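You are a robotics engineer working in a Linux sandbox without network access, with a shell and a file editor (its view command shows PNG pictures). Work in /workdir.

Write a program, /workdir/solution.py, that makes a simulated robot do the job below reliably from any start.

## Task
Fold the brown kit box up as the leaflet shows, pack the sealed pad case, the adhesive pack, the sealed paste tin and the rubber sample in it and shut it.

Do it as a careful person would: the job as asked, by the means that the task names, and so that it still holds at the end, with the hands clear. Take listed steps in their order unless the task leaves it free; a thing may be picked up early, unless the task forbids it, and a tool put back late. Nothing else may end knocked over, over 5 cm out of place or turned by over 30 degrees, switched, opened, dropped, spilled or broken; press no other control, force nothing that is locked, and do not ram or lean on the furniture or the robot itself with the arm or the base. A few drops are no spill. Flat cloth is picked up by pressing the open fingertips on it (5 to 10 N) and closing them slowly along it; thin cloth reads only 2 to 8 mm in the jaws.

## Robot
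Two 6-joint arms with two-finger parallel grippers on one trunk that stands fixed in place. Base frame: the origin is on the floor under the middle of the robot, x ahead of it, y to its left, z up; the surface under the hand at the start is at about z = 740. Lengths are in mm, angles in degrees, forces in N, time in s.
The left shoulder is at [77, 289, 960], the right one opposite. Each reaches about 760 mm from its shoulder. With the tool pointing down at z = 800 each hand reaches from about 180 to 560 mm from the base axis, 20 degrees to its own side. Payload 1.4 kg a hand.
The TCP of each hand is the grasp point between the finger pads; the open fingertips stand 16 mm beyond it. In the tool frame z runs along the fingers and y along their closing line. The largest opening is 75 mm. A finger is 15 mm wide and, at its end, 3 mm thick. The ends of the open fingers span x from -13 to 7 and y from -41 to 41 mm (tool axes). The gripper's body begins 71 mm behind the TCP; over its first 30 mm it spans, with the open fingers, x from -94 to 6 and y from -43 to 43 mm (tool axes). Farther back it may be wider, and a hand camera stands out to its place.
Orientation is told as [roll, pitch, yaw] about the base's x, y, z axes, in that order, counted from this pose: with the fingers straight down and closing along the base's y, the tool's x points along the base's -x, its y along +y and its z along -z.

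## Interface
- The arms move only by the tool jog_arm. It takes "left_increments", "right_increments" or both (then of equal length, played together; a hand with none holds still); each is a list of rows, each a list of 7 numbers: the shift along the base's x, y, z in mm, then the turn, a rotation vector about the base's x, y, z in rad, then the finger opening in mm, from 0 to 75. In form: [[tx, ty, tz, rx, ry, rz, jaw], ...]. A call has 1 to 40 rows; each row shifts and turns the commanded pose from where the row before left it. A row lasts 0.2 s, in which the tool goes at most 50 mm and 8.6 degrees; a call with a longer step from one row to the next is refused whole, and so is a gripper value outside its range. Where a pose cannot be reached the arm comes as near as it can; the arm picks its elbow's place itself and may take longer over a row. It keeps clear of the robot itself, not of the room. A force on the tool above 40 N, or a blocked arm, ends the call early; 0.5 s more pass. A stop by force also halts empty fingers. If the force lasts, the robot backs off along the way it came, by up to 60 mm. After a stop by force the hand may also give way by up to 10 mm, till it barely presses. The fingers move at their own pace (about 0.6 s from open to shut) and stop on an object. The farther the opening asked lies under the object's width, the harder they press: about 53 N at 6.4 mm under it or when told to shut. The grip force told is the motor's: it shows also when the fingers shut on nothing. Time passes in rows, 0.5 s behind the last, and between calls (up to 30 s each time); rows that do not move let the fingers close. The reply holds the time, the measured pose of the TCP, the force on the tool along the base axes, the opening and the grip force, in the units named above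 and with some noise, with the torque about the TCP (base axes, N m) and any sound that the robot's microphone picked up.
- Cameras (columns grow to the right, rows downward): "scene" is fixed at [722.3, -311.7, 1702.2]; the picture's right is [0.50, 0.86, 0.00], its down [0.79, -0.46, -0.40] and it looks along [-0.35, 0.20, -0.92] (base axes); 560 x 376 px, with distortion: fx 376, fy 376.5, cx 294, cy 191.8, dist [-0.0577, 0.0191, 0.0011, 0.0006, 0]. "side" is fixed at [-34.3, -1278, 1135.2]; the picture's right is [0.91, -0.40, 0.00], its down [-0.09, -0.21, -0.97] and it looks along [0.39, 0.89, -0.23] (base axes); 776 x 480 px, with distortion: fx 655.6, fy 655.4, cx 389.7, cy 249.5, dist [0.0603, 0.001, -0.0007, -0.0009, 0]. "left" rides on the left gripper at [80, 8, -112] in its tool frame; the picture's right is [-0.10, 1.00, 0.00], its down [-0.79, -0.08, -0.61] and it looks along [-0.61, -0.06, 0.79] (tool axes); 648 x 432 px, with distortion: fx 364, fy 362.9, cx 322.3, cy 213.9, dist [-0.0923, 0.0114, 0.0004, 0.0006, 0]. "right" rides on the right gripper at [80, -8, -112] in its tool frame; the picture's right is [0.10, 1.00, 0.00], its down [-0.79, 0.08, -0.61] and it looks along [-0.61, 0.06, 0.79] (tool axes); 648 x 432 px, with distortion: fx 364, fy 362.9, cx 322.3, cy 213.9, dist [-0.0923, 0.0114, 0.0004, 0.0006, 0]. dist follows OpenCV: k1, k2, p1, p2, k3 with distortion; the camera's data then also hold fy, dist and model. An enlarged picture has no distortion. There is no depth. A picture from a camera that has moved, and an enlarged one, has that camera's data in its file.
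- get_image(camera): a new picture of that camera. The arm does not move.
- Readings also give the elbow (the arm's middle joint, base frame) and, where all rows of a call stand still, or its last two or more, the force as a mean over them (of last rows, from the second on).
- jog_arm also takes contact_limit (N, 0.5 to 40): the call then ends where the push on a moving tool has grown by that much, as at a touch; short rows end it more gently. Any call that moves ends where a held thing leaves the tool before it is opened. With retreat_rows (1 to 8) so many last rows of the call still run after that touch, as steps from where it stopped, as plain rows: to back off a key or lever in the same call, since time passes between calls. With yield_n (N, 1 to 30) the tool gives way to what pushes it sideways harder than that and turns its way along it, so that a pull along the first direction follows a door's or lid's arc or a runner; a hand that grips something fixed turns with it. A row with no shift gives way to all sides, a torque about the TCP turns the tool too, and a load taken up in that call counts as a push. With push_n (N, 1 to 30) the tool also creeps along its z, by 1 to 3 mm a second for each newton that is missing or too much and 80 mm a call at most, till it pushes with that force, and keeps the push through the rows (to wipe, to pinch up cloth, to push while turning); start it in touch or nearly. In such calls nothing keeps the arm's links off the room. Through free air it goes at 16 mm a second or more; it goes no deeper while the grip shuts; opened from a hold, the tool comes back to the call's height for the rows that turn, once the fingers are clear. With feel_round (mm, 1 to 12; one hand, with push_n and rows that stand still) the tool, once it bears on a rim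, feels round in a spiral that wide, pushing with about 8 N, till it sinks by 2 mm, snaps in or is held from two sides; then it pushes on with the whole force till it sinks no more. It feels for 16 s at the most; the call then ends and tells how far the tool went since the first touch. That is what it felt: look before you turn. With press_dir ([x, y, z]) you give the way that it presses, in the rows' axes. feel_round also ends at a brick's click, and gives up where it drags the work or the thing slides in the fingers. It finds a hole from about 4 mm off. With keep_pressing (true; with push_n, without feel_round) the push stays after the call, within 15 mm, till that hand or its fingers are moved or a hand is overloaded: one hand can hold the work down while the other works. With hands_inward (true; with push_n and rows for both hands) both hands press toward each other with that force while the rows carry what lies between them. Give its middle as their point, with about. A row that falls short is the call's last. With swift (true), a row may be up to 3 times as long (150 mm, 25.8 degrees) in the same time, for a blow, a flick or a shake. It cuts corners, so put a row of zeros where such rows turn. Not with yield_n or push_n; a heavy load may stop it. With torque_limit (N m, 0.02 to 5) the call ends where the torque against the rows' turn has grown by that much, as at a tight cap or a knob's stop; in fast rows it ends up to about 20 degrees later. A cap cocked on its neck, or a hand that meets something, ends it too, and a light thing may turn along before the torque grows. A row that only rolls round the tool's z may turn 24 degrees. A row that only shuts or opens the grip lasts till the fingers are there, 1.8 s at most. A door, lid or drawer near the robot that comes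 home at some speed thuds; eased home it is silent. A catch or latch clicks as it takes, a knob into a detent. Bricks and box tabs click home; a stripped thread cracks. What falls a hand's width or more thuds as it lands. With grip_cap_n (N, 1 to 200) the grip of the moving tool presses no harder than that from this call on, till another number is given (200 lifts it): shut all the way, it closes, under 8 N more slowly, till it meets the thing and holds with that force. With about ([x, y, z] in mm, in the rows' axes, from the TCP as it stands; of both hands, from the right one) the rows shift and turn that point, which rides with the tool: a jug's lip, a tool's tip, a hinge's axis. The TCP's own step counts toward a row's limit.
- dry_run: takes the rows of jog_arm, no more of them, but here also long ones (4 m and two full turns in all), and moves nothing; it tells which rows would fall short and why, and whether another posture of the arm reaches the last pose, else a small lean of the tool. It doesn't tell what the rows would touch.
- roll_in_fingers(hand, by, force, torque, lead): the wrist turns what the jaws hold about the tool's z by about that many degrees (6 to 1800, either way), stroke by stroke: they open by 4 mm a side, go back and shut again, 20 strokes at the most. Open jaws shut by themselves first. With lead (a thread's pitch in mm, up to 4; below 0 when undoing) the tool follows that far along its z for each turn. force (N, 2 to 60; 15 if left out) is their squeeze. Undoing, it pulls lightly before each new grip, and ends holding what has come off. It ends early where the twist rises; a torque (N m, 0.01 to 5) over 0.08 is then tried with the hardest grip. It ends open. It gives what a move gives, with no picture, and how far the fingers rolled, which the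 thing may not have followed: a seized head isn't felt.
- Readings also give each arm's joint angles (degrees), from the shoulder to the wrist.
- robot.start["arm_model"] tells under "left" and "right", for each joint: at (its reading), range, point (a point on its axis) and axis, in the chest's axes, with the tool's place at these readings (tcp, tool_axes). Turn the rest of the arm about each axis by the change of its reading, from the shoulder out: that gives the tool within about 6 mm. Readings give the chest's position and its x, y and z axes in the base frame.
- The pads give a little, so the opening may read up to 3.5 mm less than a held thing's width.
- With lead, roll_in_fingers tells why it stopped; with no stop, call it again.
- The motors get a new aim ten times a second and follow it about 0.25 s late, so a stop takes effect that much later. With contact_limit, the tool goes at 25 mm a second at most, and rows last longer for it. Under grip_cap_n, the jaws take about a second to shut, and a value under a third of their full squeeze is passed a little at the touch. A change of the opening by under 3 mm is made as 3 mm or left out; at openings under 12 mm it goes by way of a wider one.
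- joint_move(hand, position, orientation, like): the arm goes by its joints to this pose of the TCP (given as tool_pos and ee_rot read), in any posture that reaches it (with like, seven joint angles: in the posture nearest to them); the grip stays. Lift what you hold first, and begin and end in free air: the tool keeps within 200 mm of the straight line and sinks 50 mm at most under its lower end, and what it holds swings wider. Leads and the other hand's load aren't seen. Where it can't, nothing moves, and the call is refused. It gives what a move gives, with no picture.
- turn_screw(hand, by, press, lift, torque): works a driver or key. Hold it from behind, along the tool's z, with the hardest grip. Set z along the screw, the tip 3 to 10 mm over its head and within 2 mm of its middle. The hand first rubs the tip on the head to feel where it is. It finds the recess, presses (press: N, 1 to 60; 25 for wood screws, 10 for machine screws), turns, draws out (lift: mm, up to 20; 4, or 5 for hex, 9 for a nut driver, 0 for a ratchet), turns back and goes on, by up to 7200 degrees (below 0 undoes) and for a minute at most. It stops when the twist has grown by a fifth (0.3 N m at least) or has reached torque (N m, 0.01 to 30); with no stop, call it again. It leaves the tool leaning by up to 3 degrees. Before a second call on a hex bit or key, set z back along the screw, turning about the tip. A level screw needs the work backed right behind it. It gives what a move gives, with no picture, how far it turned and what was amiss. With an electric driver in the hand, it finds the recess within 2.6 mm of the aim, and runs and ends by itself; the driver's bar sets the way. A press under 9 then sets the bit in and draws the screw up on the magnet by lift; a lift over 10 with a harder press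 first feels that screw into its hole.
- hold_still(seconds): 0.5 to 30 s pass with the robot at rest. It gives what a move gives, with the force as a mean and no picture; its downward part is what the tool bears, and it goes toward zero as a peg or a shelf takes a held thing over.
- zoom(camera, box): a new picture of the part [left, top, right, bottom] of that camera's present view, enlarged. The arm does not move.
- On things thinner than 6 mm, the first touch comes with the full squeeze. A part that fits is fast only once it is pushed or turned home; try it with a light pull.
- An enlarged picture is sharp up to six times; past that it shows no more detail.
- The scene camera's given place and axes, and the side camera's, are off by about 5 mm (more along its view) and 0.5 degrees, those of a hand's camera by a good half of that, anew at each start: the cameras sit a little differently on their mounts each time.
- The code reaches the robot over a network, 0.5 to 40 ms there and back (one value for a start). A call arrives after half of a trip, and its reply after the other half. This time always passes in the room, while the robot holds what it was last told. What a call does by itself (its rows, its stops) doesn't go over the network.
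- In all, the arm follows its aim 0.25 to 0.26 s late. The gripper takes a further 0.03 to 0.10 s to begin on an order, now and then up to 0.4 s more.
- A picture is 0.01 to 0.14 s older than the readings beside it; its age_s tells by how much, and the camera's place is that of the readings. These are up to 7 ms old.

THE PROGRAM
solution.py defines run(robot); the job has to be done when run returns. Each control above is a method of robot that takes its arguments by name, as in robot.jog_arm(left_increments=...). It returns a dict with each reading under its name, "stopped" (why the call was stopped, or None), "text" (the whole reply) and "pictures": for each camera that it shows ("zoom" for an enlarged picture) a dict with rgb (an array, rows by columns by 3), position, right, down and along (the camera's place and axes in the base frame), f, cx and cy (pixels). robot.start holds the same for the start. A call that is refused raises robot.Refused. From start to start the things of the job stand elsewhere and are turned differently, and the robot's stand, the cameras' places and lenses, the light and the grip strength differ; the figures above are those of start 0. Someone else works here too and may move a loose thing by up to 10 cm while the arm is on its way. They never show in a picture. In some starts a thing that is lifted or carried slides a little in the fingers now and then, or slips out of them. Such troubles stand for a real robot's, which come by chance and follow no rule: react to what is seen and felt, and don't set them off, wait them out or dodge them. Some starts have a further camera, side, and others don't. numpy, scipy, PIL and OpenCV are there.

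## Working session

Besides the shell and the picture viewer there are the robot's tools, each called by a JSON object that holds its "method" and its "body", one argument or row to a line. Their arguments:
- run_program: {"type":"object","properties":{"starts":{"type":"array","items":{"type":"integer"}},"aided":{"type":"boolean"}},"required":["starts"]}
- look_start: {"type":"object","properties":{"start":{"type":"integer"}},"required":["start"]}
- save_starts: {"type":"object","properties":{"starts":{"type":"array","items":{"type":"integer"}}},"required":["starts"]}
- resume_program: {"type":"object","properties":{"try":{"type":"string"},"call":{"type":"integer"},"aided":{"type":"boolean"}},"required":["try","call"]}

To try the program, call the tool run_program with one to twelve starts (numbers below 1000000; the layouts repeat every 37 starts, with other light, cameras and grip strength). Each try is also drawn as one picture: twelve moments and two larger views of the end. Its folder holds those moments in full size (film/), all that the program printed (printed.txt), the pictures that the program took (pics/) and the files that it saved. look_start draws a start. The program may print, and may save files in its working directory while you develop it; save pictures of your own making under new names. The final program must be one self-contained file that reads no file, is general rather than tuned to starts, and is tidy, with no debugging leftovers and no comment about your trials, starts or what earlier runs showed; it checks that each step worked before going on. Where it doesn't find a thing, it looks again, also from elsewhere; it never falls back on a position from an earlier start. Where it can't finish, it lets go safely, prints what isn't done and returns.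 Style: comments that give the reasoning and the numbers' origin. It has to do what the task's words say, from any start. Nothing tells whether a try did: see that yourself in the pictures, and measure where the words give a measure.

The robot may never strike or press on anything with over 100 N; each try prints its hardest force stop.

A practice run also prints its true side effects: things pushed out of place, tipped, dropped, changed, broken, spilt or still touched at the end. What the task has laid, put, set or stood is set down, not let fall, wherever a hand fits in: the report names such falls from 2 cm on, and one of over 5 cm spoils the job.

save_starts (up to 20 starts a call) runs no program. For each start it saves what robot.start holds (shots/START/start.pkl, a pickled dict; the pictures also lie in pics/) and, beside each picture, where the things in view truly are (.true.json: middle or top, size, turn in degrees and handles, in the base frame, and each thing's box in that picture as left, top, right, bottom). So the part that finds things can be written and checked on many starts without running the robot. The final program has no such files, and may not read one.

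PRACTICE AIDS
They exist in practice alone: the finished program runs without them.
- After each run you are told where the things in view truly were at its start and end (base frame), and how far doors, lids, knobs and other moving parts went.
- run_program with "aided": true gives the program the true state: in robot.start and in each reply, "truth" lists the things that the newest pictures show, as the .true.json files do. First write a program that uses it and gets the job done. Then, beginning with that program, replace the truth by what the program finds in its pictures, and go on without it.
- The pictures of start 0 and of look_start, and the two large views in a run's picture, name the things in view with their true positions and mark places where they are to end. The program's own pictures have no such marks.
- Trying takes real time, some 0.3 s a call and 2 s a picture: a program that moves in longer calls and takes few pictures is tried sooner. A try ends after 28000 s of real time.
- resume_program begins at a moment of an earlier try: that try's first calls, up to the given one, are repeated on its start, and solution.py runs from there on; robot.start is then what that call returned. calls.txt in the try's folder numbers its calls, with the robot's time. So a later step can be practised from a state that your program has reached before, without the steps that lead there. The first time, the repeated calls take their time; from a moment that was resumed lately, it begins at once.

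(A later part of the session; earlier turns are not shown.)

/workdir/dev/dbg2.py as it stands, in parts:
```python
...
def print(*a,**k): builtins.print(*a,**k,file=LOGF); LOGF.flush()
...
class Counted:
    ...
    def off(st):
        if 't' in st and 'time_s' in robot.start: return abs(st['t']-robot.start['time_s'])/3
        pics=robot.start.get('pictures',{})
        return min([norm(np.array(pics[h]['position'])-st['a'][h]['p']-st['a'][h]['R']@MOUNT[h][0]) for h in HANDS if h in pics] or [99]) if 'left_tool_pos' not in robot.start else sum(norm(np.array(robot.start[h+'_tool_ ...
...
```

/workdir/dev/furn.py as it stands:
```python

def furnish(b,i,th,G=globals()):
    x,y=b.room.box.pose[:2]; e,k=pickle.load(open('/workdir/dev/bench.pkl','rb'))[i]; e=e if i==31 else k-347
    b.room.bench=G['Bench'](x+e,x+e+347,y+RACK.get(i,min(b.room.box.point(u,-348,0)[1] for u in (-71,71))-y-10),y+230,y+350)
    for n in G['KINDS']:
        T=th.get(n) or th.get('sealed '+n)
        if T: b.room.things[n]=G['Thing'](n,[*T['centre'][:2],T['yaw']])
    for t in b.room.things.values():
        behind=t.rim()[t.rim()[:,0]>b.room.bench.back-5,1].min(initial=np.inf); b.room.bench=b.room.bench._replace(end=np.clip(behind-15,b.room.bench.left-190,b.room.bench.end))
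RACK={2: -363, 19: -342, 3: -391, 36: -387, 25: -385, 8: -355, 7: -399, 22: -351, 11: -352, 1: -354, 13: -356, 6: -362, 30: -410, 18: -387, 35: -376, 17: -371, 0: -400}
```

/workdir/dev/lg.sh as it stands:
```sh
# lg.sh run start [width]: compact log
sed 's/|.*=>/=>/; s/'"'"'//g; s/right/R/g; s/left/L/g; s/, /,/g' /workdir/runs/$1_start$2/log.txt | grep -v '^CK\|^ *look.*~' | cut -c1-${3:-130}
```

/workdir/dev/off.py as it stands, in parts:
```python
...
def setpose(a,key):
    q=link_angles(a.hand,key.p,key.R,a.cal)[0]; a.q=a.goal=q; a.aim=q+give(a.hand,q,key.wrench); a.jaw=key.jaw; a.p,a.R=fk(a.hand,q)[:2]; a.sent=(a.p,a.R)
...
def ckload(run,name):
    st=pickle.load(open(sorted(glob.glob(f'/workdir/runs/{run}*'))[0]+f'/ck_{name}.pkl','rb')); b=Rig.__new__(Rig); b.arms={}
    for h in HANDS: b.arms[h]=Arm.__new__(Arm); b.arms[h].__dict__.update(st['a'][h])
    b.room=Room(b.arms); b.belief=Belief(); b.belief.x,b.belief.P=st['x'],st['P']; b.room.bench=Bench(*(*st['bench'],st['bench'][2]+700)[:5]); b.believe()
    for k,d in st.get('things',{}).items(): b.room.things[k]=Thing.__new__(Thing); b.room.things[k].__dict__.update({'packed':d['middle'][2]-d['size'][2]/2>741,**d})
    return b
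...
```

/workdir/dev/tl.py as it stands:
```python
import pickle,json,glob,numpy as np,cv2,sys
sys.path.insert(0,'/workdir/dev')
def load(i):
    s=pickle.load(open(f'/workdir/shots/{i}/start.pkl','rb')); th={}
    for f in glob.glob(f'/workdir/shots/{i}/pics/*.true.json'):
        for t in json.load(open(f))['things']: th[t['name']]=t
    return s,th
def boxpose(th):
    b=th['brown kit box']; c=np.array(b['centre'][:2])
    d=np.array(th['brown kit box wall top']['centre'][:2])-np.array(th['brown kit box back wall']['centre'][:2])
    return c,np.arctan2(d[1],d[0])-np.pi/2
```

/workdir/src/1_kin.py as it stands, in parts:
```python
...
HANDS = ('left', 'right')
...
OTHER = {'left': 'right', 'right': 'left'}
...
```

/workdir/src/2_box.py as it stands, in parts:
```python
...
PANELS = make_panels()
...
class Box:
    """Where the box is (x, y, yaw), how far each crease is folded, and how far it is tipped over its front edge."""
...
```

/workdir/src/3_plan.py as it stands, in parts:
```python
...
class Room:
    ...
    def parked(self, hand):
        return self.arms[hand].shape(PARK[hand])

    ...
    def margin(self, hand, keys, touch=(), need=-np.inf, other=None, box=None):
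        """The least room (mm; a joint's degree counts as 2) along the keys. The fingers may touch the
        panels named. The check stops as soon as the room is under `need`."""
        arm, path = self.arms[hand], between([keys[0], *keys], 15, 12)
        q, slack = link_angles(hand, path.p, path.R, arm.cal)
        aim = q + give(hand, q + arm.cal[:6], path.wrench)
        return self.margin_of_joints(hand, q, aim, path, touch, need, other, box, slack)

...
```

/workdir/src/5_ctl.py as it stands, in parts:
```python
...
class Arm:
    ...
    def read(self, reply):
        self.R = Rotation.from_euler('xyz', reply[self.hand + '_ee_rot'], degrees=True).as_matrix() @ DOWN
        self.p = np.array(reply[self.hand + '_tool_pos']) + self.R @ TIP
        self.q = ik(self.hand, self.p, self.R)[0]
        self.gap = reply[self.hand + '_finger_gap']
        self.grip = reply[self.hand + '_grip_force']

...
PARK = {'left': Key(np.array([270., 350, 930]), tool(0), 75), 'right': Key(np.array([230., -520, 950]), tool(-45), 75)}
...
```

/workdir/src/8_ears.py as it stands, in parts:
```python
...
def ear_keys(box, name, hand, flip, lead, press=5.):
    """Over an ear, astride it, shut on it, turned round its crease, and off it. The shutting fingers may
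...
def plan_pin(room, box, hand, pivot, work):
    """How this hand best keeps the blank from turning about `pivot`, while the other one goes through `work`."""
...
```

```bash
cd /workdir; sh dev/lg.sh 106 138 190 | head -70; grep -n "" runs/106_start134/calls.txt | sed -n 283,318p | cut -c1-220
```

```text
== find the blank  [ 487. -230.  -24.] [ 498. -229.  -24.] [ 342.  689. -579.   -0.  120.]
shift [ 453. -234.  -24.] (floor,0,-66,20,0,20,70) => nan d -24 -5 0 t69
Lift far (R,60,1,34) => 12 d -1 0 -1 t90
Lift far (R,60,1,34) => 21 d -2 1 -1 t112
Climb far (R,60,1,59) => 87 d 8 0 0 t145
Lift near (R,-60,1,40) => 19 d -2 1 0 t169
Lift near (R,-60,1,40) => 30 d -1 1 0 t191
  ! 124 move R: r 2 (R): the force on the tool passed its limit at 40 N (the rea
Backing off. R hand: stopped in row 2 (R hand): the force on the tool passed its limit at 40 N (the readings are from after the stop); the commanded pose is now the measured one
Climb near (R,-60,1,34) => 38 d 1 2 0 t214
Climb near (R,-60,1,34) => 63 d 4 -2 0 t258
shift [ 471. -231.    0.] (near,0,1,0) => 63 d -22 -12 18 t281
Lift top (R,-50,1,40) => -0,8,0 d -1 2 0 t305
Lift top (R,-50,1,40) => -0,15,0 d 0 3 0 t327
== raise the side walls top=15 near=63 far=85 ffe=-12 fbe=-13 [ 447. -239.   -9.] [ 458. -238.   -8.] 
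ear fbe (R,1,0) (-72,125,0,25,-60) => 93,87,y0 d 0 0 0 t378
ear nbe (R,-1,0) (-72,125,0,25,-60) => 90,63,y2 d 6 2 2 t427
  ! 239 move R: r 4 (R): the held thing L the tool; the commanded pose is now
Backing off. R hand: stopped in row 4 (R hand): the held thing L the tool; the commanded pose is now the measured one
   SOUND heard thud 466.9
   look 247 R FAILED 
   look 250 R FAILED 
   look 255 L FAILED 
   look 258 L FAILED 
ear nfe (R,-1,0) None => -1,57,y-94 d -644 -50 -94 t524
Beginning the step anew: the box is not to be seen
   look 261 scene FAILED 
   look 264 R FAILED 
   look 267 R FAILED 
   look 270 R FAILED 
   look 274 L FAILED 
shift [ 419. -226.   -6.] (near,0,1,0) => 57 d 0 0 0 t604
   no room at [ 450. -236.   -6.] Bench(edge=np.float64(341.59472166263345),back=np.float64(688.5947216626334),R=np.float64(-578.7228616232708),end=np.float64(-0.13433147190212935),L=np.floa
   cpu plan_ear 46
Beginning the step anew: the box is not to be seen
   look 277 scene FAILED 
   look 280 R FAILED 
   look 283 R FAILED 
   look 286 R FAILED 
   look 290 L FAILED 
   look 293 L FAILED 
shift [ 419. -226.   -6.] (near,-50,-1,0) => 57 d 0 1 0 t689
   no room at [ 450. -236.   -6.] Bench(edge=np.float64(341.59472166263345),back=np.float64(688.5947216626334),R=np.float64(-578.7228616232708),end=np.float64(-0.13433147190212935),L=np.floa
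   cpu plan_ear 56
Beginning the step anew: the box is not to be seen
   look 296 scene FAILED 
   look 299 R FAILED 
   look 302 R FAILED 
   look 305 R FAILED 
   look 309 L FAILED 
   look 312 L FAILED 
shift [ 406. -224.  -12.] (near,-50,1,0) => 57 d 0 0 0 t780
   no room at [ 450. -236.   -6.] Bench(edge=np.float64(341.59472166263345),back=np.float64(688.5947216626334),R=np.float64(-578.7228616232708),end=np.float64(-0.13433147190212935),L=np.floa
   cpu plan_ear 56
Beginning the step anew: the box is not to be seen
   look 315 scene FAILED 
STOP fold the ears in the box is not to be seen
283:283 517.7 s jog_arm
284:284 517.8 s get_image
285:285 522.4 s jog_arm
286:286 526.0 s jog_arm
287:287 526.0 s get_image
288:288 528.3 s jog_arm
289:289 529.8 s jog_arm
290:290 535.1 s jog_arm
291:291 535.1 s get_image
292:292 536.8 s jog_arm
293:293 538.1 s jog_arm
294:294 546.1 s jog_arm
295:295 553.6 s hold_still
296:296 557.1 s jog_arm
297:297 559.3 s jog_arm
298:298 560.8 s jog_arm
299:299 563.3 s jog_arm
300:300 566.9 s jog_arm
301:301 569.1 s jog_arm
302:302 569.1 s get_image
303:303 590.9 s jog_arm
304:304 590.9 s get_image
305:305 592.5 s jog_arm
306:306 594.4 s jog_arm
307:307 601.3 s jog_arm
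308:308 604.8 s hold_still
309:309 607.7 s jog_arm
310:310 609.1 s jog_arm
311:311 610.6 s jog_arm
312:312 612.5 s jog_arm
313:313 612.6 s get_image
314:314 617.6 s get_image
315:315 625.6 s jog_arm
316:316 625.6 s get_image
317:317 635.6 s get_image
318:318 641.9 s jog_arm
```

```bash
cd /workdir; ls runs/106_start134/ runs/106_start134/pics | head -100 | tr '\n' ' '; echo; grep -n "" runs/106_start134/log.txt | sed -n '/ear fbe\|far back ear/,+30p' | cut -c1-260 | head -70
```

```text
runs/106_start134/: calls.txt ck_1.pkl ck_2.pkl ck_fail.pkl film film.png log.txt looks.pkl pics printed.txt solution.py  runs/106_start134/pics: 000_left.json 000_left.png 000_right.json 000_right.png 000_scene.json 000_scene.png 000_side.json 000_side.png 004_right.json 004_right.png 006_right.json 006_right.png 009_right.json 009_right.png 011_right.json 011_right.png 014_right.json 014_right.png 016_right.json 016_right.png 020_left.json 020_left.png 023_left.json 023_left.png 025_left.json 025_left.png 028_left.json 028_left.png 030_left.json 030_left.png 033_left.json 033_left.png 035_left.json 035_left.png 038_scene.json 038_scene.png 041_right.json 041_right.png 051_right.json 051_right.png 052_scene.json 052_scene.png 054_right.json 054_right.png 064_right.json 064_right.png 065_scene.json 065_scene.png 067_right.json 067_right.png 083_right.json 083_right.png 085_right.json 085_right.png 100_right.json 100_right.png 102_right.json 102_right.png 105_right.json 105_right.png 117_right.json 117_right.png 119_right.json 119_right.png 121_right.json 121_right.png 140_right.json 140_right.png 143_right.json 143_right.png 144_scene.json 144_scene.png 146_right.json 146_right.png 147_scene.json 147_scene.png 149_right.json 149_right.png 150_scene.json 150_scene.png 152_right.json 152_right.png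 153_scene.json 153_scene.png 155_right.json 155_right.png 
35:ear fbe ('right', 1, 0) (-72, 125, 0, 25, -60) | 0/43/-14,86,y0 0/42/-14,86,y0 51/0/-14,86,y0 2/57/-16,89,y0 2/57/160,89,y0 2/57/93,89,y0 40/0/92,87,y0 40/0/92,87,y0 0/42/92,87,y0 => 92,87,y0 d 0 0 0 t569
36:   SOUND heard thud 612.5
37:   look 314 right FAILED 
38:   look 317 right FAILED 
39:   look 321 left FAILED 
40:   look 324 left FAILED 
41:ear nfe ('right', -1, 0) None | 49/0/-0,68,y0 2/57/-3,88,y-3 14/57/1,91,y-99 2/57/19,91,y-72 40/0/17,67,y-95 40/0/17,67,y-94 => 17,67,y-98 d -279 30 -98 t661
42:Beginning the step anew: the box is not to be seen
43:   look 327 scene FAILED 
44:   look 330 right FAILED 
45:   look 333 right FAILED 
46:   look 336 right FAILED 
47:shift [ 418. -226.   -1.] ('near', 0, -1, 0) | => 67 d 0 0 0 t730
48:   no room at [ 452. -225.   -1.] Bench(edge=np.float64(346.9778491063733), back=np.float64(693.9778491063732), right=np.float64(-574.4576389074548), end=np.float64(37.51016097937077), left=np.float64(160.0340117622917)) {'top': 15, 'near': 66, 'nfe': 76, '
49:   cpu plan_ear 35
50:Beginning the step anew: the box is not to be seen
51:   look 339 scene FAILED 
52:   look 342 right FAILED 
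53:   look 345 right FAILED 
54:   look 348 right FAILED 
55:   look 352 left FAILED 
56:   look 355 left FAILED 
57:shift [ 418. -226.   -1.] ('near', 0, 1, 0) | => 67 d 0 0 0 t812
58:   no room at [ 452. -225.   -1.] Bench(edge=np.float64(346.9778491063733), back=np.float64(693.9778491063732), right=np.float64(-574.4576389074548), end=np.float64(37.51016097937077), left=np.float64(160.0340117622917)) {'top': 15, 'near': 66, 'nfe': 76, '
59:   cpu plan_ear 60
60:Beginning the step anew: the box is not to be seen
61:   look 358 scene FAILED 
62:   look 361 right FAILED 
63:   look 364 right FAILED 
64:   look 367 right FAILED 
65:   look 371 left FAILED 
```

```bash
cd /workdir; cat dev/pics.py; python3 dev/pics.py 106_start134 302 4 2
```

```text
# pics.py run_start first_call count [cols]: pictures of the get_image calls from that call on
import sys,glob,os,cv2,numpy as np
d='/workdir/runs/'+sys.argv[1]; calls=[l.split() for l in open(d+'/calls.txt') if l[0].isdigit()]
g=[int(c[0]) for c in calls if c[3] in('get_image','zoom')]
fs=sorted([f for f in glob.glob(d+'/pics/*.png') if not os.path.basename(f).startswith('000')],key=lambda f:int(os.path.basename(f).split('_')[0]))
off=len(fs)-len(g); pairs=[(n,f) for n,f in zip(g[max(-off,0):],fs[max(off,0):]) if n>=int(sys.argv[2])][:int(sys.argv[3])]
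cols=int(sys.argv[4]) if len(sys.argv)>4 else 3; w=1260//cols; ims=[]
for n,f in pairs:
    im=cv2.resize(cv2.imread(f),(w,w*2//3),interpolation=cv2.INTER_AREA); cv2.putText(im,'%d %s'%(n,os.path.basename(f)[:-4]),(4,16),0,.5,(0,0,255),2); ims.append(im)
while len(ims)%cols: ims.append(ims[0]*0)
cv2.imwrite('/tmp/m.png',np.vstack([np.hstack(ims[i:i+cols]) for i in range(0,len(ims),cols)])); print(len(g),len(fs))
114 114
```

View /tmp/m.png

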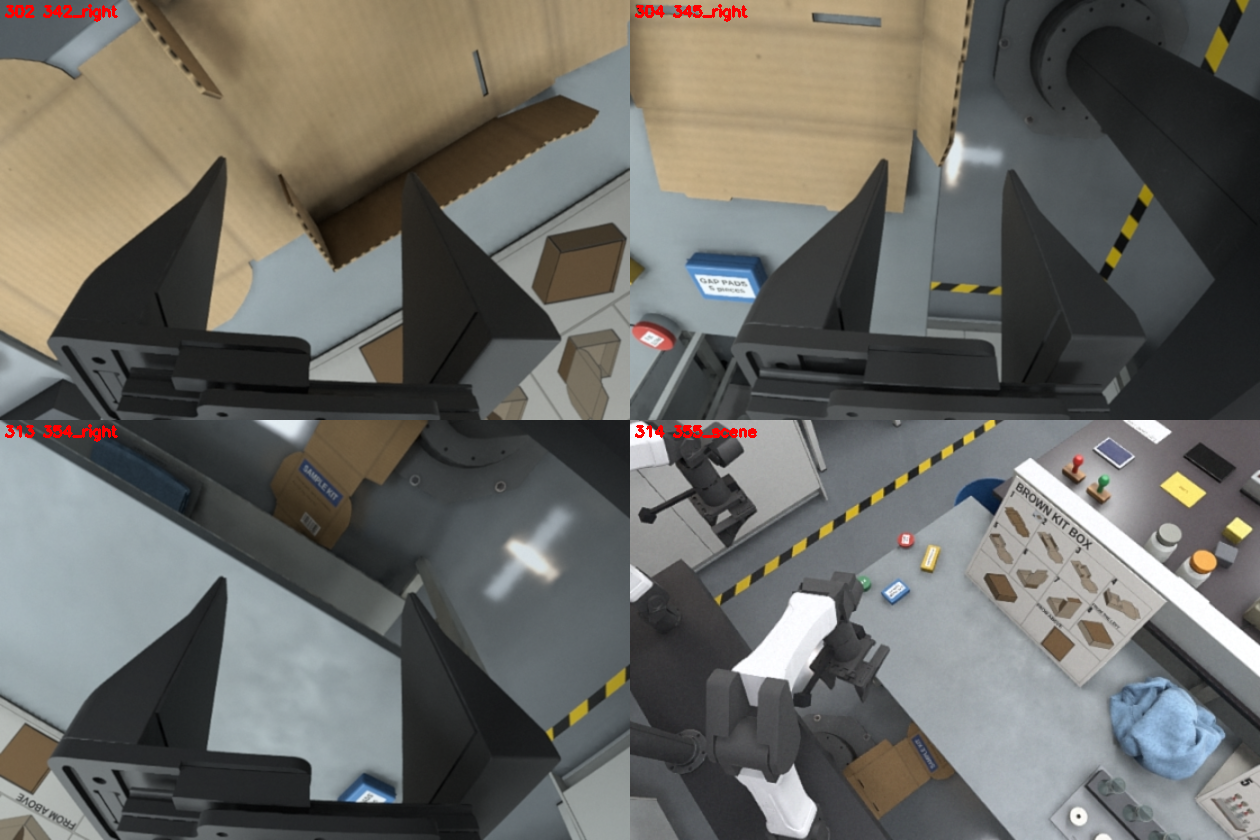

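```bash
cd /workdir; sed -n '/^def arrive/,$p' src/7_pinch.py
```

```text
def arrive(rig, hand, key):
    """Goes to a pose over the work and looks from there, which takes out what is left of the arm's
    error. False if the box no longer lies where the move was planned for."""
    planned = rig.room.box
    rig.park(OTHER[hand])
    rig.travel(hand, key, 1)
    return rig.look(hand) is not None and norm(rig.room.box.local(key.p) - planned.local(key.p)) < 15


def pinch(rig, name, kind, *grip):
    hand = grip[0]
    if arrive(rig, hand, kind(rig.room.box, name, *grip).landing()[0]):
        action = kind(rig.room.box, name, *grip)
        with rig.backing_off(hand):
            rig.move(hand, action.landing()[1:2], rest=1)
            rig.settle(hand)
            rig.move(hand, action.landing()[2:], 4)
            action.work(rig)
        rig.room.lifts[name] = rig.room.lifts[name] + 1 if kind is Lift else 1
        rig.belief.moved(9)
    inspect(rig, hand, name)


def wall_keys(box, name, along, flip, lean):
    """Over a standing wall, astride it, and shut on it. A wall that leans out is pulled upright."""
    origin, axis = box.crease(name)
    out = cross(UP, axis)
    R = turn(lean * out) @ np.stack([-flip * axis, flip * out, -UP], 1)
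    p = origin + along * axis + 32 * UP
    return [Key(p + 12 * out + 45 * UP, R, 75), Key(p + 12 * out, R, 75), Key(p + 4 * out, R, 30), Key(p, R, 0)]


def pin_keys(box, u, v, spin, tilt, toward, jaw=0):
    """Over a spot of the flat blank, close to it, touching it, and pressing the fingertips on it."""
    p, R = box.point(u, v, CARD + 2 * sin(tilt)), box.axes @ tool(spin, tilt, toward)
    return [Key(p + 80 * UP, R, jaw), Key(p + 6 * UP, R, jaw)] + [Key(p, R, jaw, wrench_at(-push * UP)) for push in (1, 9)]


def slide_keys(box, name, *grip):
    return pin_keys(box, *grip) if name == 'floor' else wall_keys(box, name, *grip)


def plan_shift(room, way):
    """A grip on a standing wall. While there is none, the open fingertips drag the blank by its middle: the pads
    hold with a friction of 0.8, and the card on the bench with only 0.3. They cannot turn it, though."""
    def margin_of(grip, need):
        touch = grip[0], grip[0] + ' front ear', grip[0] + ' back ear', 'top', 'inner', 'back'
        return min(room.margin('right', slide_keys(box, *grip)[2 * (0 < i < len(way)):], touch, need, box=box, other=room.parked('left'))
                   for i, box in enumerate([room.box] + [Box(pose, room.box.angles) for pose in way]))

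    walls = [name for name in SIDES if room.box.angles[name] > 50]
    grips = [(abs(grip[1]) / 50 + abs(grip[3]) / 5, grip) for grip in product(walls, (0, -50, 50), (1, -1), (0, 20, -20))]
    if not walls and abs(way[-1][2] - room.box.pose[2]) < 3:
        grips = [(abs(u) / 15 + abs(spin - 20) / 40 + tilt / 5, ('floor', u, -66, spin, tilt, spin, 70))
                 for u, spin, tilt in product((0, -30, 30), (20, 60, -30), (0, 15))]
    return room.best(grips, margin_of)[0]


def shift(rig, way, grip):
    """Slides the box, and sees where that leaves the things beside it. A wall is lifted by 5 mm for that, or
    card that overhangs the bench would catch on its edge. An arm that is held back eases before it lets go."""
    room, arm, planned, by_wall = rig.room, rig.arms['right'], rig.room.box, grip[0] in SIDES
    if arrive(rig, 'right', slide_keys(planned, *grip)[0]):
        keys = slide_keys(room.box, *grip)
        with rig.backing_off('right'):
            rig.move('right', keys[1:2])
            rig.move('right', keys[2:], 4, rest=3)
            if not by_wall or 1 < arm.gap < 5:
                for pose in way:
                    start, keys = keys[3], slide_keys(Box(pose, room.box.angles), *grip)
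                    leg = keys[3].p - start.p
                    rub = wrench_at(-.3 * start.wrench[2] * leg / max(norm(leg), 10))
                    rig.move('right', [key._replace(p=key.p + 5 * by_wall * UP, wrench=key.wrench + rub) for key in (start, keys[3])], 6)
                    rig.belief.moved(0, pose)
                if by_wall:
                    rig.move('right', keys[3:], 3)
                    rig.settle('right', 3)
                    short = (arm.pose()[0] - keys[3].p) * [1, 1, 0]
                    if norm(short) > 6:
                        keys = [key._replace(p=key.p + short) for key in keys]
                        rig.move('right', keys[3:], 6)
            rig.move('right', keys[1:2], 6, rest=1, grip_cap_n=200)
            rig.move('right', keys[:1])
        rig.belief.moved(12)
        if by_wall:
            rig.belief.folded(grip[0], planned.angles[grip[0]], 3)
    inspect(rig, 'right')
    spot(rig, rig.picture('scene'), [thing.name for thing in room.outside()])


def make_room(rig, planner, *task, good=-1.):
    """A plan for the task. If there is no good one, the box is first slid to where there is."""
    room = rig.room
    if rig.reply.get('time_s', 0) > PATIENCE:
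        raise Trouble('too many tries')
    for slid in range(4):
        plan, score = planner(room, room.box, -np.inf, *task) if room.secure() else (None, -np.inf)
        if slid == 3 or plan is not None and score > (-12 if slid else good):
            break
        move, score = None, score + 3
        for cost, way in sorted(room.places(), key=lambda place: place[0]):
            there, gain = planner(room, Box(way[-1], room.box.angles), score + cost, *task)
            grip = there and plan_shift(room, way)
            if grip:
                move, score = (way, grip), gain - cost
                if gain > 1:
                    break
        if move is None:
            break
        shift(rig, *move)
    if plan is None:
        raise NoRoom(f'no room for the hands ({task[0]})')
    return plan


def raise_panel(rig, name, enough):
    """Pinches a panel, in whichever way its angle allows, until it stays at the angle wanted."""
    for _ in range(9):
        if rig.room.box.angles[name] >= enough:
            return
        pinch(rig, name, *make_room(rig, plan_pinch, name, enough + 2))
    raise Trouble(f'the {name} panel does not stay up')


def raise_sides(rig):
    """The far wall has to stay square by itself, and the wrist only rolls that far while the near one still
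    lies flat. For the near one it seldom does, so that one is held upright later."""
    raise_panel(rig, 'far', 85)
    raise_panel(rig, 'near', 63)
    raise_panel(rig, 'top', LIFTED)    # a start on the inner wall, for which the ears would be in the way later


def fold_wings(rig):
    """Wings and flap are creased while the lid still lies on the bench, which backs it. A wing that stands out
    by 7 degrees lands on the side wall, and a look may be off by 4; so square is wanted, and 85 will only just do."""
    room, wanted = rig.room, {'near wing': 90, 'far wing': 90, 'flap': 35}
    for _ in range(18):
        left = [name for name in wanted if room.box.angles[name] < wanted[name]]
        if not left:
            return
        name = max(left, key=lambda name: plan_pinch(room, room.box, -99, name, wanted[name])[1])
        nearly = room.box.angles[name] >= 85
        try:
            pinch(rig, name, *make_room(rig, plan_pinch, name, wanted[name]))
        except NoRoom:
            if not nearly:
                raise
        wanted[name] -= 2.5 * nearly
    raise Trouble('the wings or the flap do not stay folded')
```

```bash
cd /workdir; cat src/3_plan.py; grep -h "^ear" runs/10[126]_start*/log.txt | grep None | cut -c1-200
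```

```text
# ---------------------------------------------------------------- room for the arms

# A key pose of a hand: tip, tool axes, finger opening, and the force and moment that it exerts.
# `folds` names the creases that this move changes, with their angles at this key.
Key = namedtuple('Key', 'p R jaw wrench folds', defaults=(np.zeros(6), {}))


def wrench_at(force, lever=np.zeros(3)):
    return np.r_[force, cross(lever, force)]


def finger_balls():
    """A finger is a flat wedge: straight on the camera's side, sloping at 45 degrees on the other."""
    balls = []
    for depth in (1.3, 6, 11, 16, 22, 28, 35, 43, 52, 64):
        r = np.interp(depth, [0, 28, 52, 64], [2.5, 7.5, 18, 24]) / 2
        back = np.interp(depth, [0, 28, 52, 64], [-7, -33, -57, -88]) + 1.4 * r
        balls += [(x, r, -depth, r) for x in np.linspace(back, 6 - r, int((6 - r - back) / max(1.6 * r, 7)) + 2)]
    return np.array(balls)


FINGER = finger_balls()
FINGERS = 2 * len(FINGER)
PALM = np.array([(x, y, -91, 14) for x in (-6, -31, -56, -81) for y in (-31, 0, 31)]
                + [(-44, 0, z, 30) for z in (-121, -151, -182, -196)]
                + [(82, 0, -131, 22), (50, 0, -134, 10), (20, 0, -134, 10)])
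RADII = np.r_[FINGER[:, 3], FINGER[:, 3], PALM[:, 3], 34, 34, 34, 36, 36, np.full(8, 36)]


def arm_balls(hand, q, jaw):
    """Centres of the balls that fill the fingers, the hand and the forearm; and the joints' points."""
    p, R, P, A = fk(hand, q)
    finger = FINGER[:, :3] + jaw[:, None, None] / 2 * EY
    own = np.concatenate([finger, finger * [1, -1, 1], np.broadcast_to(PALM[:, :3], (len(q), len(PALM), 3))], 1)
    links = [P[:, 4] - 30 * A[:, 4], P[:, 4] - 58 * A[:, 4], (P[:, 4] + P[:, 3]) / 2 - 45 * A[:, 4],
             P[:, 3] - 12 * A[:, 3], P[:, 3] + 12 * A[:, 3]]
    links += [P[:, 3] + (P[:, 2] - P[:, 3]) * t for t in np.linspace(.12, 1, 8)]
    return np.concatenate([p[:, None] + own @ np.swapaxes(R, 1, 2), np.stack(links, 1)], 1), P


# The robot's own guard is coarser than that: it keeps the two wrists' joints 150 mm apart, and the
# arms 42 mm ahead of the platform under the trunk (both found with dry_run).
GUARD_RADII = np.r_[72, 72, np.full(6, 53), 50]


def guard_balls(balls, P):
    fore = [P[:, 3] + (P[:, 2] - P[:, 3]) * t for t in np.linspace(.2, 1, 6)]
    return np.stack([P[:, 4], P[:, 3], *fore, balls[:, FINGERS + 16]], 1)


def platform_gap(balls):
    out = np.stack([balls[..., 0] - 192, np.abs(balls[..., 1]) - 424, np.abs(balls[..., 2] - 825) - 45], -1)
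    return norm(np.maximum(out, 0)) + np.minimum(out.max(-1), 0) - RADII


def least_gap(one, other, radii):
    """Between two arms' balls, each at several poses. Only balls near the other arm's are paired."""
    def near(own, to):
        keep = ((own > to.min((0, 1)) - 180) & (own < to.max((0, 1)) + 180)).all(-1)
        return own[keep], np.broadcast_to(radii, keep.shape)[keep]

    (a, a_radii), (b, b_radii) = near(one, other), near(other, one)
    return ((cdist(a, b) - b_radii).min(1, initial=np.inf) - a_radii).min(initial=np.inf)


def beyond(gap, wanted):
    """The room past what is wanted. Less than that counts as a tight fit, down to -4 for no gap at all."""
    return min(gap, 0) + max(gap - wanted, 4 * (max(gap, 0) / wanted - 1))


def between(keys, step, step_turn, step_force=np.inf):
    """The keys with poses put in between, as one Key of arrays. The first key is left out."""
    p, R, jaw, wrench = (np.array([key[i] for key in keys], float) for i in range(4))
    spin = turn_of(R[1:] @ np.swapaxes(R[:-1], 1, 2))
    counts = np.ceil(np.max([norm(np.diff(p, axis=0)) / step, norm(spin) / step_turn,
                             norm(np.diff(wrench[:, :3], axis=0)) / step_force], 0) + 1e-6).astype(int)
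    i = np.repeat(np.arange(len(counts)), counts)
    t = np.concatenate([np.arange(1, n + 1) / n for n in counts])

    def blend(values):
        return (values[i].T * (1 - t) + values[i + 1].T * t).T

    names = {name for key in keys for name in key.folds}
    folds = {name: blend(np.array([key.folds.get(name, np.nan) for key in keys])) for name in names}
    return Key(blend(p), turn(spin[i] * t[:, None]) @ R[i], blend(jaw), blend(wrench), folds)


# The x of the bench's front edge and of the leaflet's foot, the y beyond which the tube rack stands,
# and the ys at which the leaflet and the bench end.
Bench = namedtuple('Bench', 'edge back right end left')


class Room:
    """What is known of the bench, and how well a move fits in it."""

    def __init__(self, arms):
        self.arms = arms
        self.box = self.bench = None
        self.things, self.lifts = {}, dict.fromkeys(HINGES, 0)
        self.why = {}
        self.random, self.unrest = np.random.default_rng(0), 0.

    def parked(self, hand):
        return self.arms[hand].shape(PARK[hand])

    def outside(self):
        return [thing for thing in self.things.values() if not thing.packed]

    def box_is(self, box):
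        """What is packed goes along with the box."""
        for name, thing in self.things.items():
            if thing.packed:
                self.things[name] = thing.riding(self.box, box)
        self.box = box

    def clutter_gap(self, balls):
        """The leaflet leans back from its foot and is 330 mm tall; the rack is 135 mm tall."""
        x, y, z = np.moveaxis(balls - TABLE * UP, -1, 0)
        leaflet = np.max([(self.bench.back - x) * cos(12) + z * sin(12), z - 330, y - self.bench.end], 0)
        rack = np.maximum(y - self.bench.right, z - 135)
        gap = np.minimum(leaflet, rack)
        for thing in self.things.values():
            gap = np.minimum(gap, thing.distance(balls))
        return gap - RADII

    def margin(self, hand, keys, touch=(), need=-np.inf, other=None, box=None):
        """The least room (mm; a joint's degree counts as 2) along the keys. The fingers may touch the
        panels named. The check stops as soon as the room is under `need`."""
        arm, path = self.arms[hand], between([keys[0], *keys], 15, 12)
        q, slack = link_angles(hand, path.p, path.R, arm.cal)
        aim = q + give(hand, q + arm.cal[:6], path.wrench)
        return self.margin_of_joints(hand, q, aim, path, touch, need, other, box, slack)

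    def margin_of_joints(self, hand, q, aim, path, touch=(), need=-np.inf, other=None, box=None, slack=np.inf):
        arm, box = self.arms[hand], box or self.box
        both = np.concatenate([q, aim])
        # With the elbow nearly straight, the joints' friction alone reads as the 40 N that end a move.
        why = self.why = {'reach': (np.min(slack) - 16) / 3, 'joints': 2 * np.minimum(both - Q_LOW, Q_HIGH - both).min() - 5}
        if min(why.values()) < need:
            return min(why.values())
        aimed, P = arm_balls(hand, aim, path.jaw)
        why['platform'] = beyond(platform_gap(aimed).min() + 2, 10)
        why['strain'] = 112 - norm(fk(hand, aim)[0] - fk(hand, q)[0]).max()    # more counts as a blocked arm
        balls = arm.placed(arm_balls(hand, q + arm.cal[:6], path.jaw)[0])
        height = balls[..., 2] - RADII - TABLE
        why['table'] = height[:, FINGERS:].min() - 6
        why['clutter'] = self.clutter_gap(balls).min()
        if min(why.values()) < need:
            return min(why.values())
        other_balls, other_guard = other or self.arms[OTHER[hand]].shape()
        why['guard'] = beyond(least_gap(guard_balls(aimed, P), other_guard, GUARD_RADII), 20)    # the aim also leads by the joints' friction
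        if why['guard'] < need:
            return why['guard']
        why['arm'] = least_gap(balls, other_balls, RADII) - 10
        folds = {name: np.where(np.isnan(a), box.angles[name], a) for name, a in path.folds.items()}
        for name, distance in box.folded(folds).distances(balls).items():
            gap = distance - RADII
            why[name] = gap[:, FINGERS:].min() - 4 if name in touch else min(gap[:, FINGERS:].min() - 4, 2 * gap.min() - 4)
        return min(why.values())

    def secure(self):
        """Whether the box lies so far from the bench's edges that a try may go wrong there."""
        return self.box.pose[0] > self.bench.edge + 25 and self.box.pose[1] < self.bench.left - 170

    def places(self):
        """(cost, way) by which the box could be slid: well on the bench, clear of leaflet and rack, and as far
        to the left as the things there allow, or part of that way. Fingers need room between walls and things.
        It is turned and pushed across as far from the things as the way goes, if the lid clears the rack there."""
        def leftmost(x, yaw):
            apart = (things[:, None] - rims[rims[:, 1] > 0] @ turn(yaw * UP).T).reshape(-1, 3)
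            return min(apart[np.abs(apart[:, 0] - x) < 10, 1].min(initial=np.inf) - 5, self.bench.left - 200)

        frames, now = Box([0, 0, 0], self.box.angles).frames(), self.box.pose
        rims = [MARK_PLACE[MARK_PANEL == i] @ R.T + t for i, (R, t) in enumerate(frames.values())]
        rims = np.concatenate(rims + [[(u, 136, 0) for u in range(-130, 131, 13)]])
        things = np.concatenate([thing.rim() for thing in self.outside()] + [np.full((1, 3), 1e4)])
        overlap = max(now[1] - leftmost(*now[::2]), 0)
        for yaw in [yaw for yaw in (0, -12, 10, -24) if abs(yaw - now[2]) > 3] + [now[2]]:
            turning = np.array([rims @ turn(on_way * UP).T for on_way in np.linspace(now[2], yaw, 9)])
            nearest = max(self.bench.edge + 50 - 70 * min(sin(yaw), 0), 320)
            farthest, rights = self.bench.back - 6 - turning[-1, :, 0].max(), self.bench.right - turning[..., 1].min(1)
            for x in np.linspace(nearest, farthest, max(int(farthest - nearest) // 20 + 2, 0)):
                lefts = [leftmost(*on_way) for on_way in np.linspace(now[::2], [x, yaw], 9)]
                for y in {min(max(y, rights[-1]), lefts[-1]) for y in np.arange(lefts[-1], rights[-1] - 50, -50)}:
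                    across = max(min(y, now[1]), rights.max() - 3)
                    way = np.array([now, [now[0], across, now[2]], [x, across, yaw], [x, y, yaw]])
                    legs, nudge = norm(np.diff(way, axis=0) * [1, 1, 2]), max(across - min(lefts) - overlap, 0)
                    if y > rights[-1] - 3 and nudge < 15 and legs.sum() > 12:
                        yield legs.sum() / 55 + abs(yaw) / 6 + nudge / 8, way[1:][np.r_[legs[1:] > 3, True] & (legs.cumsum() > 3)]

    def best(self, options, margin_of, floor=-np.inf, enough=8.):
        """Of (cost, choice) the choice with most room less its cost, and that score, if it is over `floor`.
        Room beyond `enough` is no gain; the model is a little stout, so 4 mm less than none will do.
        The more has gone wrong, the more the costs are shaken, so that other ways get their turn."""
        options = [(cost + self.unrest * self.random.random(), choice) for cost, choice in options]
        chosen, score = None, floor
        for cost, choice in sorted(options, key=lambda option: option[0]):
            if enough - cost <= score:
                break
            margin = margin_of(choice, max(min(score + cost, (score + cost) / 4), -4))
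            if margin > -4 and min(margin, 4 * margin, enough) - cost > score:
                chosen, score = choice, min(margin, 4 * margin, enough) - cost
        return chosen, score
ear nfe ('right', -1, 0) None | 50/0/-0,71,y0 2/55/-2,88,y-2 2/55/147,90,y-2 2/55/90,90,y-2 40/0/84,72,y-2 40/0/84,72,y-2 => 84,72,y-2 d 3 1 -2 t452
ear nfe ('right', -1, 0) None | 52/0/0,75,y0 2/52/-1,89,y0 3/54/147,92,y-1 2/53/90,90,y-1 40/0/84,76,y0 40/0/84,76,y0 => 84,76,y0 d -2 1 0 t391
ear nbe ('right', -1, 0) None | 50/0/85,90,y0 2/55/86,90,y0 2/55/163,90,y1 2/55/90,90,y2 40/0/90,90,y2 40/0/90,90,y2 => 90,90,y2 d -4 4 2 t1237
ear nfe ('right', -1, 0) None | 50/0/-1,76,y0 2/59/-1,88,y0 2/59/147,90,y-1 2/59/90,89,y-1 40/0/84,76,y-1 40/0/84,76,y-1 => 84,76,y-1 d 1 -1 -1 t509
ear nbe ('right', -1, 0) None | 50/0/82,90,y0 2/51/82,90,y-1 2/51/165,90,y-1 2/51/93,90,y0 40/0/92,90,y0 40/0/92,90,y0 => 92,90,y0 d -1 2 0 t1309
ear nfe ('right', -1, 0) None | 49/0/-2,74,y0 2/59/-2,88,y-2 3/59/146,91,y-3 2/59/89,90,y-3 40/0/84,75,y-2 40/0/84,75,y-2 => 84,75,y-2 d -6 0 -2 t460
ear nfe ('right', -1, 0) None | 49/0/-0,68,y0 2/57/-3,88,y-3 14/57/1,91,y-99 2/57/19,91,y-72 40/0/17,67,y-95 40/0/17,67,y-94 => 17,67,y-98 d -279 30 -98 t661
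ear nfe ('right', -1, 0) None | 50/0/-1,63,y0 2/57/-3,88,y-3 13/57/2,88,y-93 0/43/-10,57,y-84 0/43/-10,57,y-84 0/43/-1,57,y-86 75/0/-1,57,y-85 75/0/-1,57,y-94 => -1,57,y-94 d -644 -50 -94 t524
```

```bash
cd /workdir; cat dev/off.py | head -70; cat b3.sh; for r in 101 102 106; do for f in runs/${r}_start*/log.txt; do if grep -q "^ear.*None" $f; then echo $f; grep -B6 "^ear.*None" $f | grep "^==\|^shift\|None" | cut -c1-150; grep "^== find" $f | cut -c1-120; fi; done; done
```

```text
import sys,pickle,glob,json,time
for f in sorted(glob.glob('/workdir/src/[0-9]*.py')): exec(compile(open(f).read(),f,'exec'))
np.set_printoptions(precision=1,suppress=True,linewidth=200)
exec(open('/workdir/dev/tl.py').read())
class FR:
    def __init__(s,st): s.start=st
def setpose(a,key):
    q=link_angles(a.hand,key.p,key.R,a.cal)[0]; a.q=a.goal=q; a.aim=q+give(a.hand,q,key.wrench); a.jaw=key.jaw; a.p,a.R=fk(a.hand,q)[:2]; a.sent=(a.p,a.R)
exec(open('/workdir/dev/furn.py').read())
def fake(i):
    s,th=load(i); c,y=boxpose(th); b=Rig(FR(s)); b.room.box=Box([*c,wrap(np.degrees(y))]); furnish(b,i,th)
    for h in HANDS: setpose(b.arms[h],PARK[h])
    return b
def overlay(bel,pic,fit=None):
    eye,axes=bel.camera(pic); e=visible_edges(bel.box(),eye); q=pic.pixels(e.point,eye,axes)
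    im=((np.exp(pic.logs)-12)*(.6+.4*pic.free[...,None])).clip(0,255).astype(np.uint8)[...,::-1].copy()
    for (x,y),w,o in zip(q,e.wide,e.outline): cv2.circle(im,(int(x*8),int(y*8)),9,(0,0,255) if w else (255,0,255) if o else (255,80,0),-1,cv2.LINE_AA,3)
    return im
def sheet(ims,cols,w=480):
    ims=[cv2.resize(a,(w,w*2//3),interpolation=cv2.INTER_AREA) for a in ims]
    while len(ims)%cols: ims.append(ims[0]*0)
    cv2.imwrite('/tmp/m.png',np.vstack([np.hstack(ims[i:i+cols]) for i in range(0,len(ims),cols)]))
import zlib,os
def looks(run):
    d=sorted(glob.glob(f'/workdir/runs/{run}*'))[0]; L=pickle.loads(zlib.decompress(open(d+'/looks.pkl','rb').read())); J=[]
    for f in sorted(glob.glob(d+'/pics/*.json'),key=lambda f:int(os.path.basename(f).split('_')[0])):
        if 'true' in f or 'zoom' in f: continue
        j=json.load(open(f)); J.append((f,j))
    out=[]; k=0
    for cam,links,free,x,P,x1,(pos,truth) in L:
        m=[i for i in range(len(J)) if J[i][0].endswith(cam+'.json') and norm(np.array(J[i][1]['position'])-pos)<.08]
        if not m or cam=='scene': out.append(None); continue
        i=next((i for i in m if i>k),m[-1]); k=i; f,j=J[i]
        def make(f=f,j=j,cam=cam,links=links,free=free,x=x,P=P):
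            j=dict(j,rgb=cv2.imread(f[:-4]+'png')[...,::-1]); p=Picture(cam,j); p.links=links; p.free=np.unpackbits(free)[:p.free.size].reshape(p.free.shape).astype(np.float32)
            b=Belief(); b.x,b.P=x.copy(),P.astype(float); return p,b
        out.append((os.path.basename(f)[:-5],make,truth,x1))
    return [o for o in out if o]
def ckload(run,name):
    st=pickle.load(open(sorted(glob.glob(f'/workdir/runs/{run}*'))[0]+f'/ck_{name}.pkl','rb')); b=Rig.__new__(Rig); b.arms={}
    for h in HANDS: b.arms[h]=Arm.__new__(Arm); b.arms[h].__dict__.update(st['a'][h])
    b.room=Room(b.arms); b.belief=Belief(); b.belief.x,b.belief.P=st['x'],st['P']; b.room.bench=Bench(*(*st['bench'],st['bench'][2]+700)[:5]); b.believe()
    for k,d in st.get('things',{}).items(): b.room.things[k]=Thing.__new__(Thing); b.room.things[k].__dict__.update({'packed':d['middle'][2]-d['size'][2]/2>741,**d})
    return b
def JT(hand,q):
    p,R,P,A=fk(hand,q); return np.concatenate([cross(A,p-R@TIP-P)/1000,A],-1)
# b3.sh exp run:ck ...   embeds several checkpoints; the harness picks the one that matches the resumed moment
cd /workdir; cat src/[0-9]*.py dev/dbg2.py dev/$1.py > solution.py; shift
python3 - "$@" >> solution.py <<'P'
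import zlib,base64,glob,sys
L=[base64.b64encode(zlib.compress(open(sorted(glob.glob('runs/%s*'%a.split(':')[0]),key=len)[0]+'/ck_%s.pkl'%a.split(':')[1],'rb').read())).decode() for a in sys.argv[1:]]
print('CK=%r'%(L or None))
P
python3 -c "import ast;ast.parse(open('solution.py').read())"
runs/101_start38/log.txt
shift [ 464. -241.    0.] ('near', 0, 1, 0) | 75/0/71 2/55/90 2/54/88 2/55/91 2/55/91 75/0/71 75/0/71 => 71 d 12 -6 0 t347
ear nfe ('right', -1, 0) None | 50/0/-0,71,y0 2/55/-2,88,y-2 2/55/147,90,y-2 2/55/90,90,y-2 40/0/84,72,y-2 40/0/84,72,y-2 => 84,72,y-2 d 3 1 -2 t452
== find the blank  [ 488. -231.   19.] [ 487. -228.   19.]
runs/101_start72/log.txt
ear nfe ('right', -1, 0) None | 52/0/0,75,y0 2/52/-1,89,y0 3/54/147,92,y-1 2/53/90,90,y-1 40/0/84,76,y0 40/0/84,76,y0 => 84,76,y0 d -2 1 0 t391
== find the blank  [ 449. -201.  -19.] [ 452. -202.  -18.]
runs/102_start87/log.txt
ear nbe ('right', -1, 0) None | 50/0/85,90,y0 2/55/86,90,y0 2/55/163,90,y1 2/55/90,90,y2 40/0/90,90,y2 40/0/90,90,y2 => 90,90,y2 d -4 4 2 t1237
== find the blank  [ 417. -269.    7.] [ 413. -274.    7.]
runs/102_start93/log.txt
== raise the side walls top=15 near=76 far=84 ffe=-8 fbe=-8 [ 462. -241.   -8.] [ 468. -243.   -7.]
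ear nfe ('right', -1, 0) None | 50/0/-1,76,y0 2/59/-1,88,y0 2/59/147,90,y-1 2/59/90,89,y-1 40/0/84,76,y-1 40/0/84,76,y-1 => 84,76,y-1 d 1 -1 -1 t509
== find the blank  [ 455. -235.  -30.] [ 460. -237.  -30.]
runs/106_start120/log.txt
== fold the wings and the flap front=90 top=91 inner=88 flap=48 near=90 nfe=90 nbe=82 nw=98 far=89 ffe=90 fbe=90 fw=89 [ 444. -213.    5.] [ 439. -214
ear nbe ('right', -1, 0) None | 50/0/82,90,y0 2/51/82,90,y-1 2/51/165,90,y-1 2/51/93,90,y0 40/0/92,90,y0 40/0/92,90,y0 => 92,90,y0 d -1 2 0 t1309
== find the blank  [ 428. -190.   13.] [ 427. -192.   13.] [ 305.  652. -573.   35.  160.]
runs/106_start130/log.txt
== raise the side walls top=15 near=74 far=86 ffe=-13 fbe=-13 [ 424. -223.  -31.] [ 423. -226.  -31.] 
ear nfe ('right', -1, 0) None | 49/0/-2,74,y0 2/59/-2,88,y-2 3/59/146,91,y-3 2/59/89,90,y-3 40/0/84,75,y-2 40/0/84,75,y-2 => 84,75,y-2 d -6 0 -2 t460
== find the blank  [ 459. -234.  -30.] [ 460. -237.  -30.] [ 302.  649. -572.   -1.  116.]
runs/106_start134/log.txt
ear nfe ('right', -1, 0) None | 49/0/-0,68,y0 2/57/-3,88,y-3 14/57/1,91,y-99 2/57/19,91,y-72 40/0/17,67,y-95 40/0/17,67,y-94 => 17,67,y-98 d -279 30 -
== find the blank  [ 484. -190.    2.] [ 490. -192.    2.] [ 347.  694. -574.   38.  160.]
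runs/106_start138/log.txt
ear nfe ('right', -1, 0) None | 50/0/-1,63,y0 2/57/-3,88,y-3 13/57/2,88,y-93 0/43/-10,57,y-84 0/43/-10,57,y-84 0/43/-1,57,y-86 75/0/-1,57,y-85 75/0/-1
== find the blank  [ 487. -230.  -24.] [ 498. -229.  -24.] [ 342.  689. -579.   -0.  120.]
```

```bash
cd /workdir; cat > /tmp/a1.py <<'E'
exec(open('/workdir/dev/off.py').read())
b=ckload('106_start134',2); room=b.room
for h in HANDS: setpose(b.arms[h],PARK[h])
print(room.bench, room.box.pose, {k:round(v) for k,v in room.box.angles.items()})
ang=dict(room.box.angles); ang['near back ear']=93; ang['far back ear']=92
name='near front ear'
for pose in ([452,-225,0],[430,-225,0],[410,-225,0],[400,-225,0],[452,-200,0],[452,-170,0],[452,-225,-12],[452,-225,10],[410,-200,10]):
    box=Box(np.array(pose,float),ang); print('POSE',pose)
    for grip in product(HANDS,(1,-1),(0,30)):
        keys=ear_keys(box,name,*grip)
        m=room.margin(grip[0],keys,(name,'near'),-np.inf,room.parked(OTHER[grip[0]]),box); w=min(room.why,key=room.why.get)
        s=''
        if m>-4:
            pin,sc=plan_pin(room,box,OTHER[grip[0]],PANELS[name].pivot*[91.5/118.6,1,0],keys[:11]); s=f'pin {pin} {sc:.1f}'
        if m>-15: print('  ',grip,f'{m:.1f}',w,s)
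E
time python3 /tmp/a1.py
```

```text
Bench(edge=np.float64(346.9778491063733), back=np.float64(693.9778491063732), right=np.float64(-574.4576389074548), end=np.float64(37.51016097937077), left=np.float64(160.0340117622917)) [ 450.6 -224.5    0.2] {'front': 0, 'top': 14, 'inner': 0, 'back': 0, 'lid': 0, 'flap': 0, 'near': 68, 'near front ear': 0, 'near back ear': 0, 'near wing': 0, 'far': 89, 'far front ear': -14, 'far back ear': -15, 'far wing': 0}
POSE [452, -225, 0]
   ('right', -1, 0) 26.7 reach pin (72, 125, -45, 55, -90) -20.0
   ('right', -1, 30) 26.7 reach pin (72, 125, -45, 55, -90) -20.0
POSE [430, -225, 0]
   ('right', -1, 0) 33.2 reach pin (72, 125, -45, 55, -90) -14.7
   ('right', -1, 30) 33.2 reach pin (72, 125, -45, 55, -90) -14.7
POSE [410, -225, 0]
   ('right', -1, 0) 39.0 reach pin (72, 125, -45, 55, -90) -14.7
   ('right', -1, 30) 39.0 reach pin (72, 125, -45, 55, -90) -14.7
POSE [400, -225, 0]
   ('right', -1, 0) 41.9 reach pin (72, 125, -45, 55, -90) -14.7
   ('right', -1, 30) 41.9 reach pin (72, 125, -45, 55, -90) -14.7
POSE [452, -200, 0]
   ('right', -1, 0) 23.6 reach pin (72, 125, -45, 55, -90) -14.7
   ('right', -1, 30) 23.6 reach pin (72, 125, -45, 55, -90) -14.7
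POSE [452, -170, 0]
   ('right', -1, 0) 19.1 reach pin (72, 125, -45, 55, -90) -14.7
   ('right', -1, 30) 19.0 reach pin (72, 125, -45, 55, -90) -14.7
POSE [452, -225, -12]
   ('right', -1, 0) 19.8 reach pin None -20.0
   ('right', -1, 30) 19.7 reach pin None -20.0
POSE [452, -225, 10]
   ('right', -1, 0) 31.3 reach pin (72, 125, -45, 55, -90) -14.7
   ('right', -1, 30) 31.3 reach pin (72, 125, -45, 55, -90) -14.7
POSE [410, -200, 10]
   ('right', -1, 0) 30.5 platform pin (72, 125, -45, 55, -90) -14.7
   ('right', -1, 30) 40.1 reach pin (72, 125, -45, 55, -90) -14.7
real	0m4.835s
user	0m4.614s
sys	0m0.239s
```

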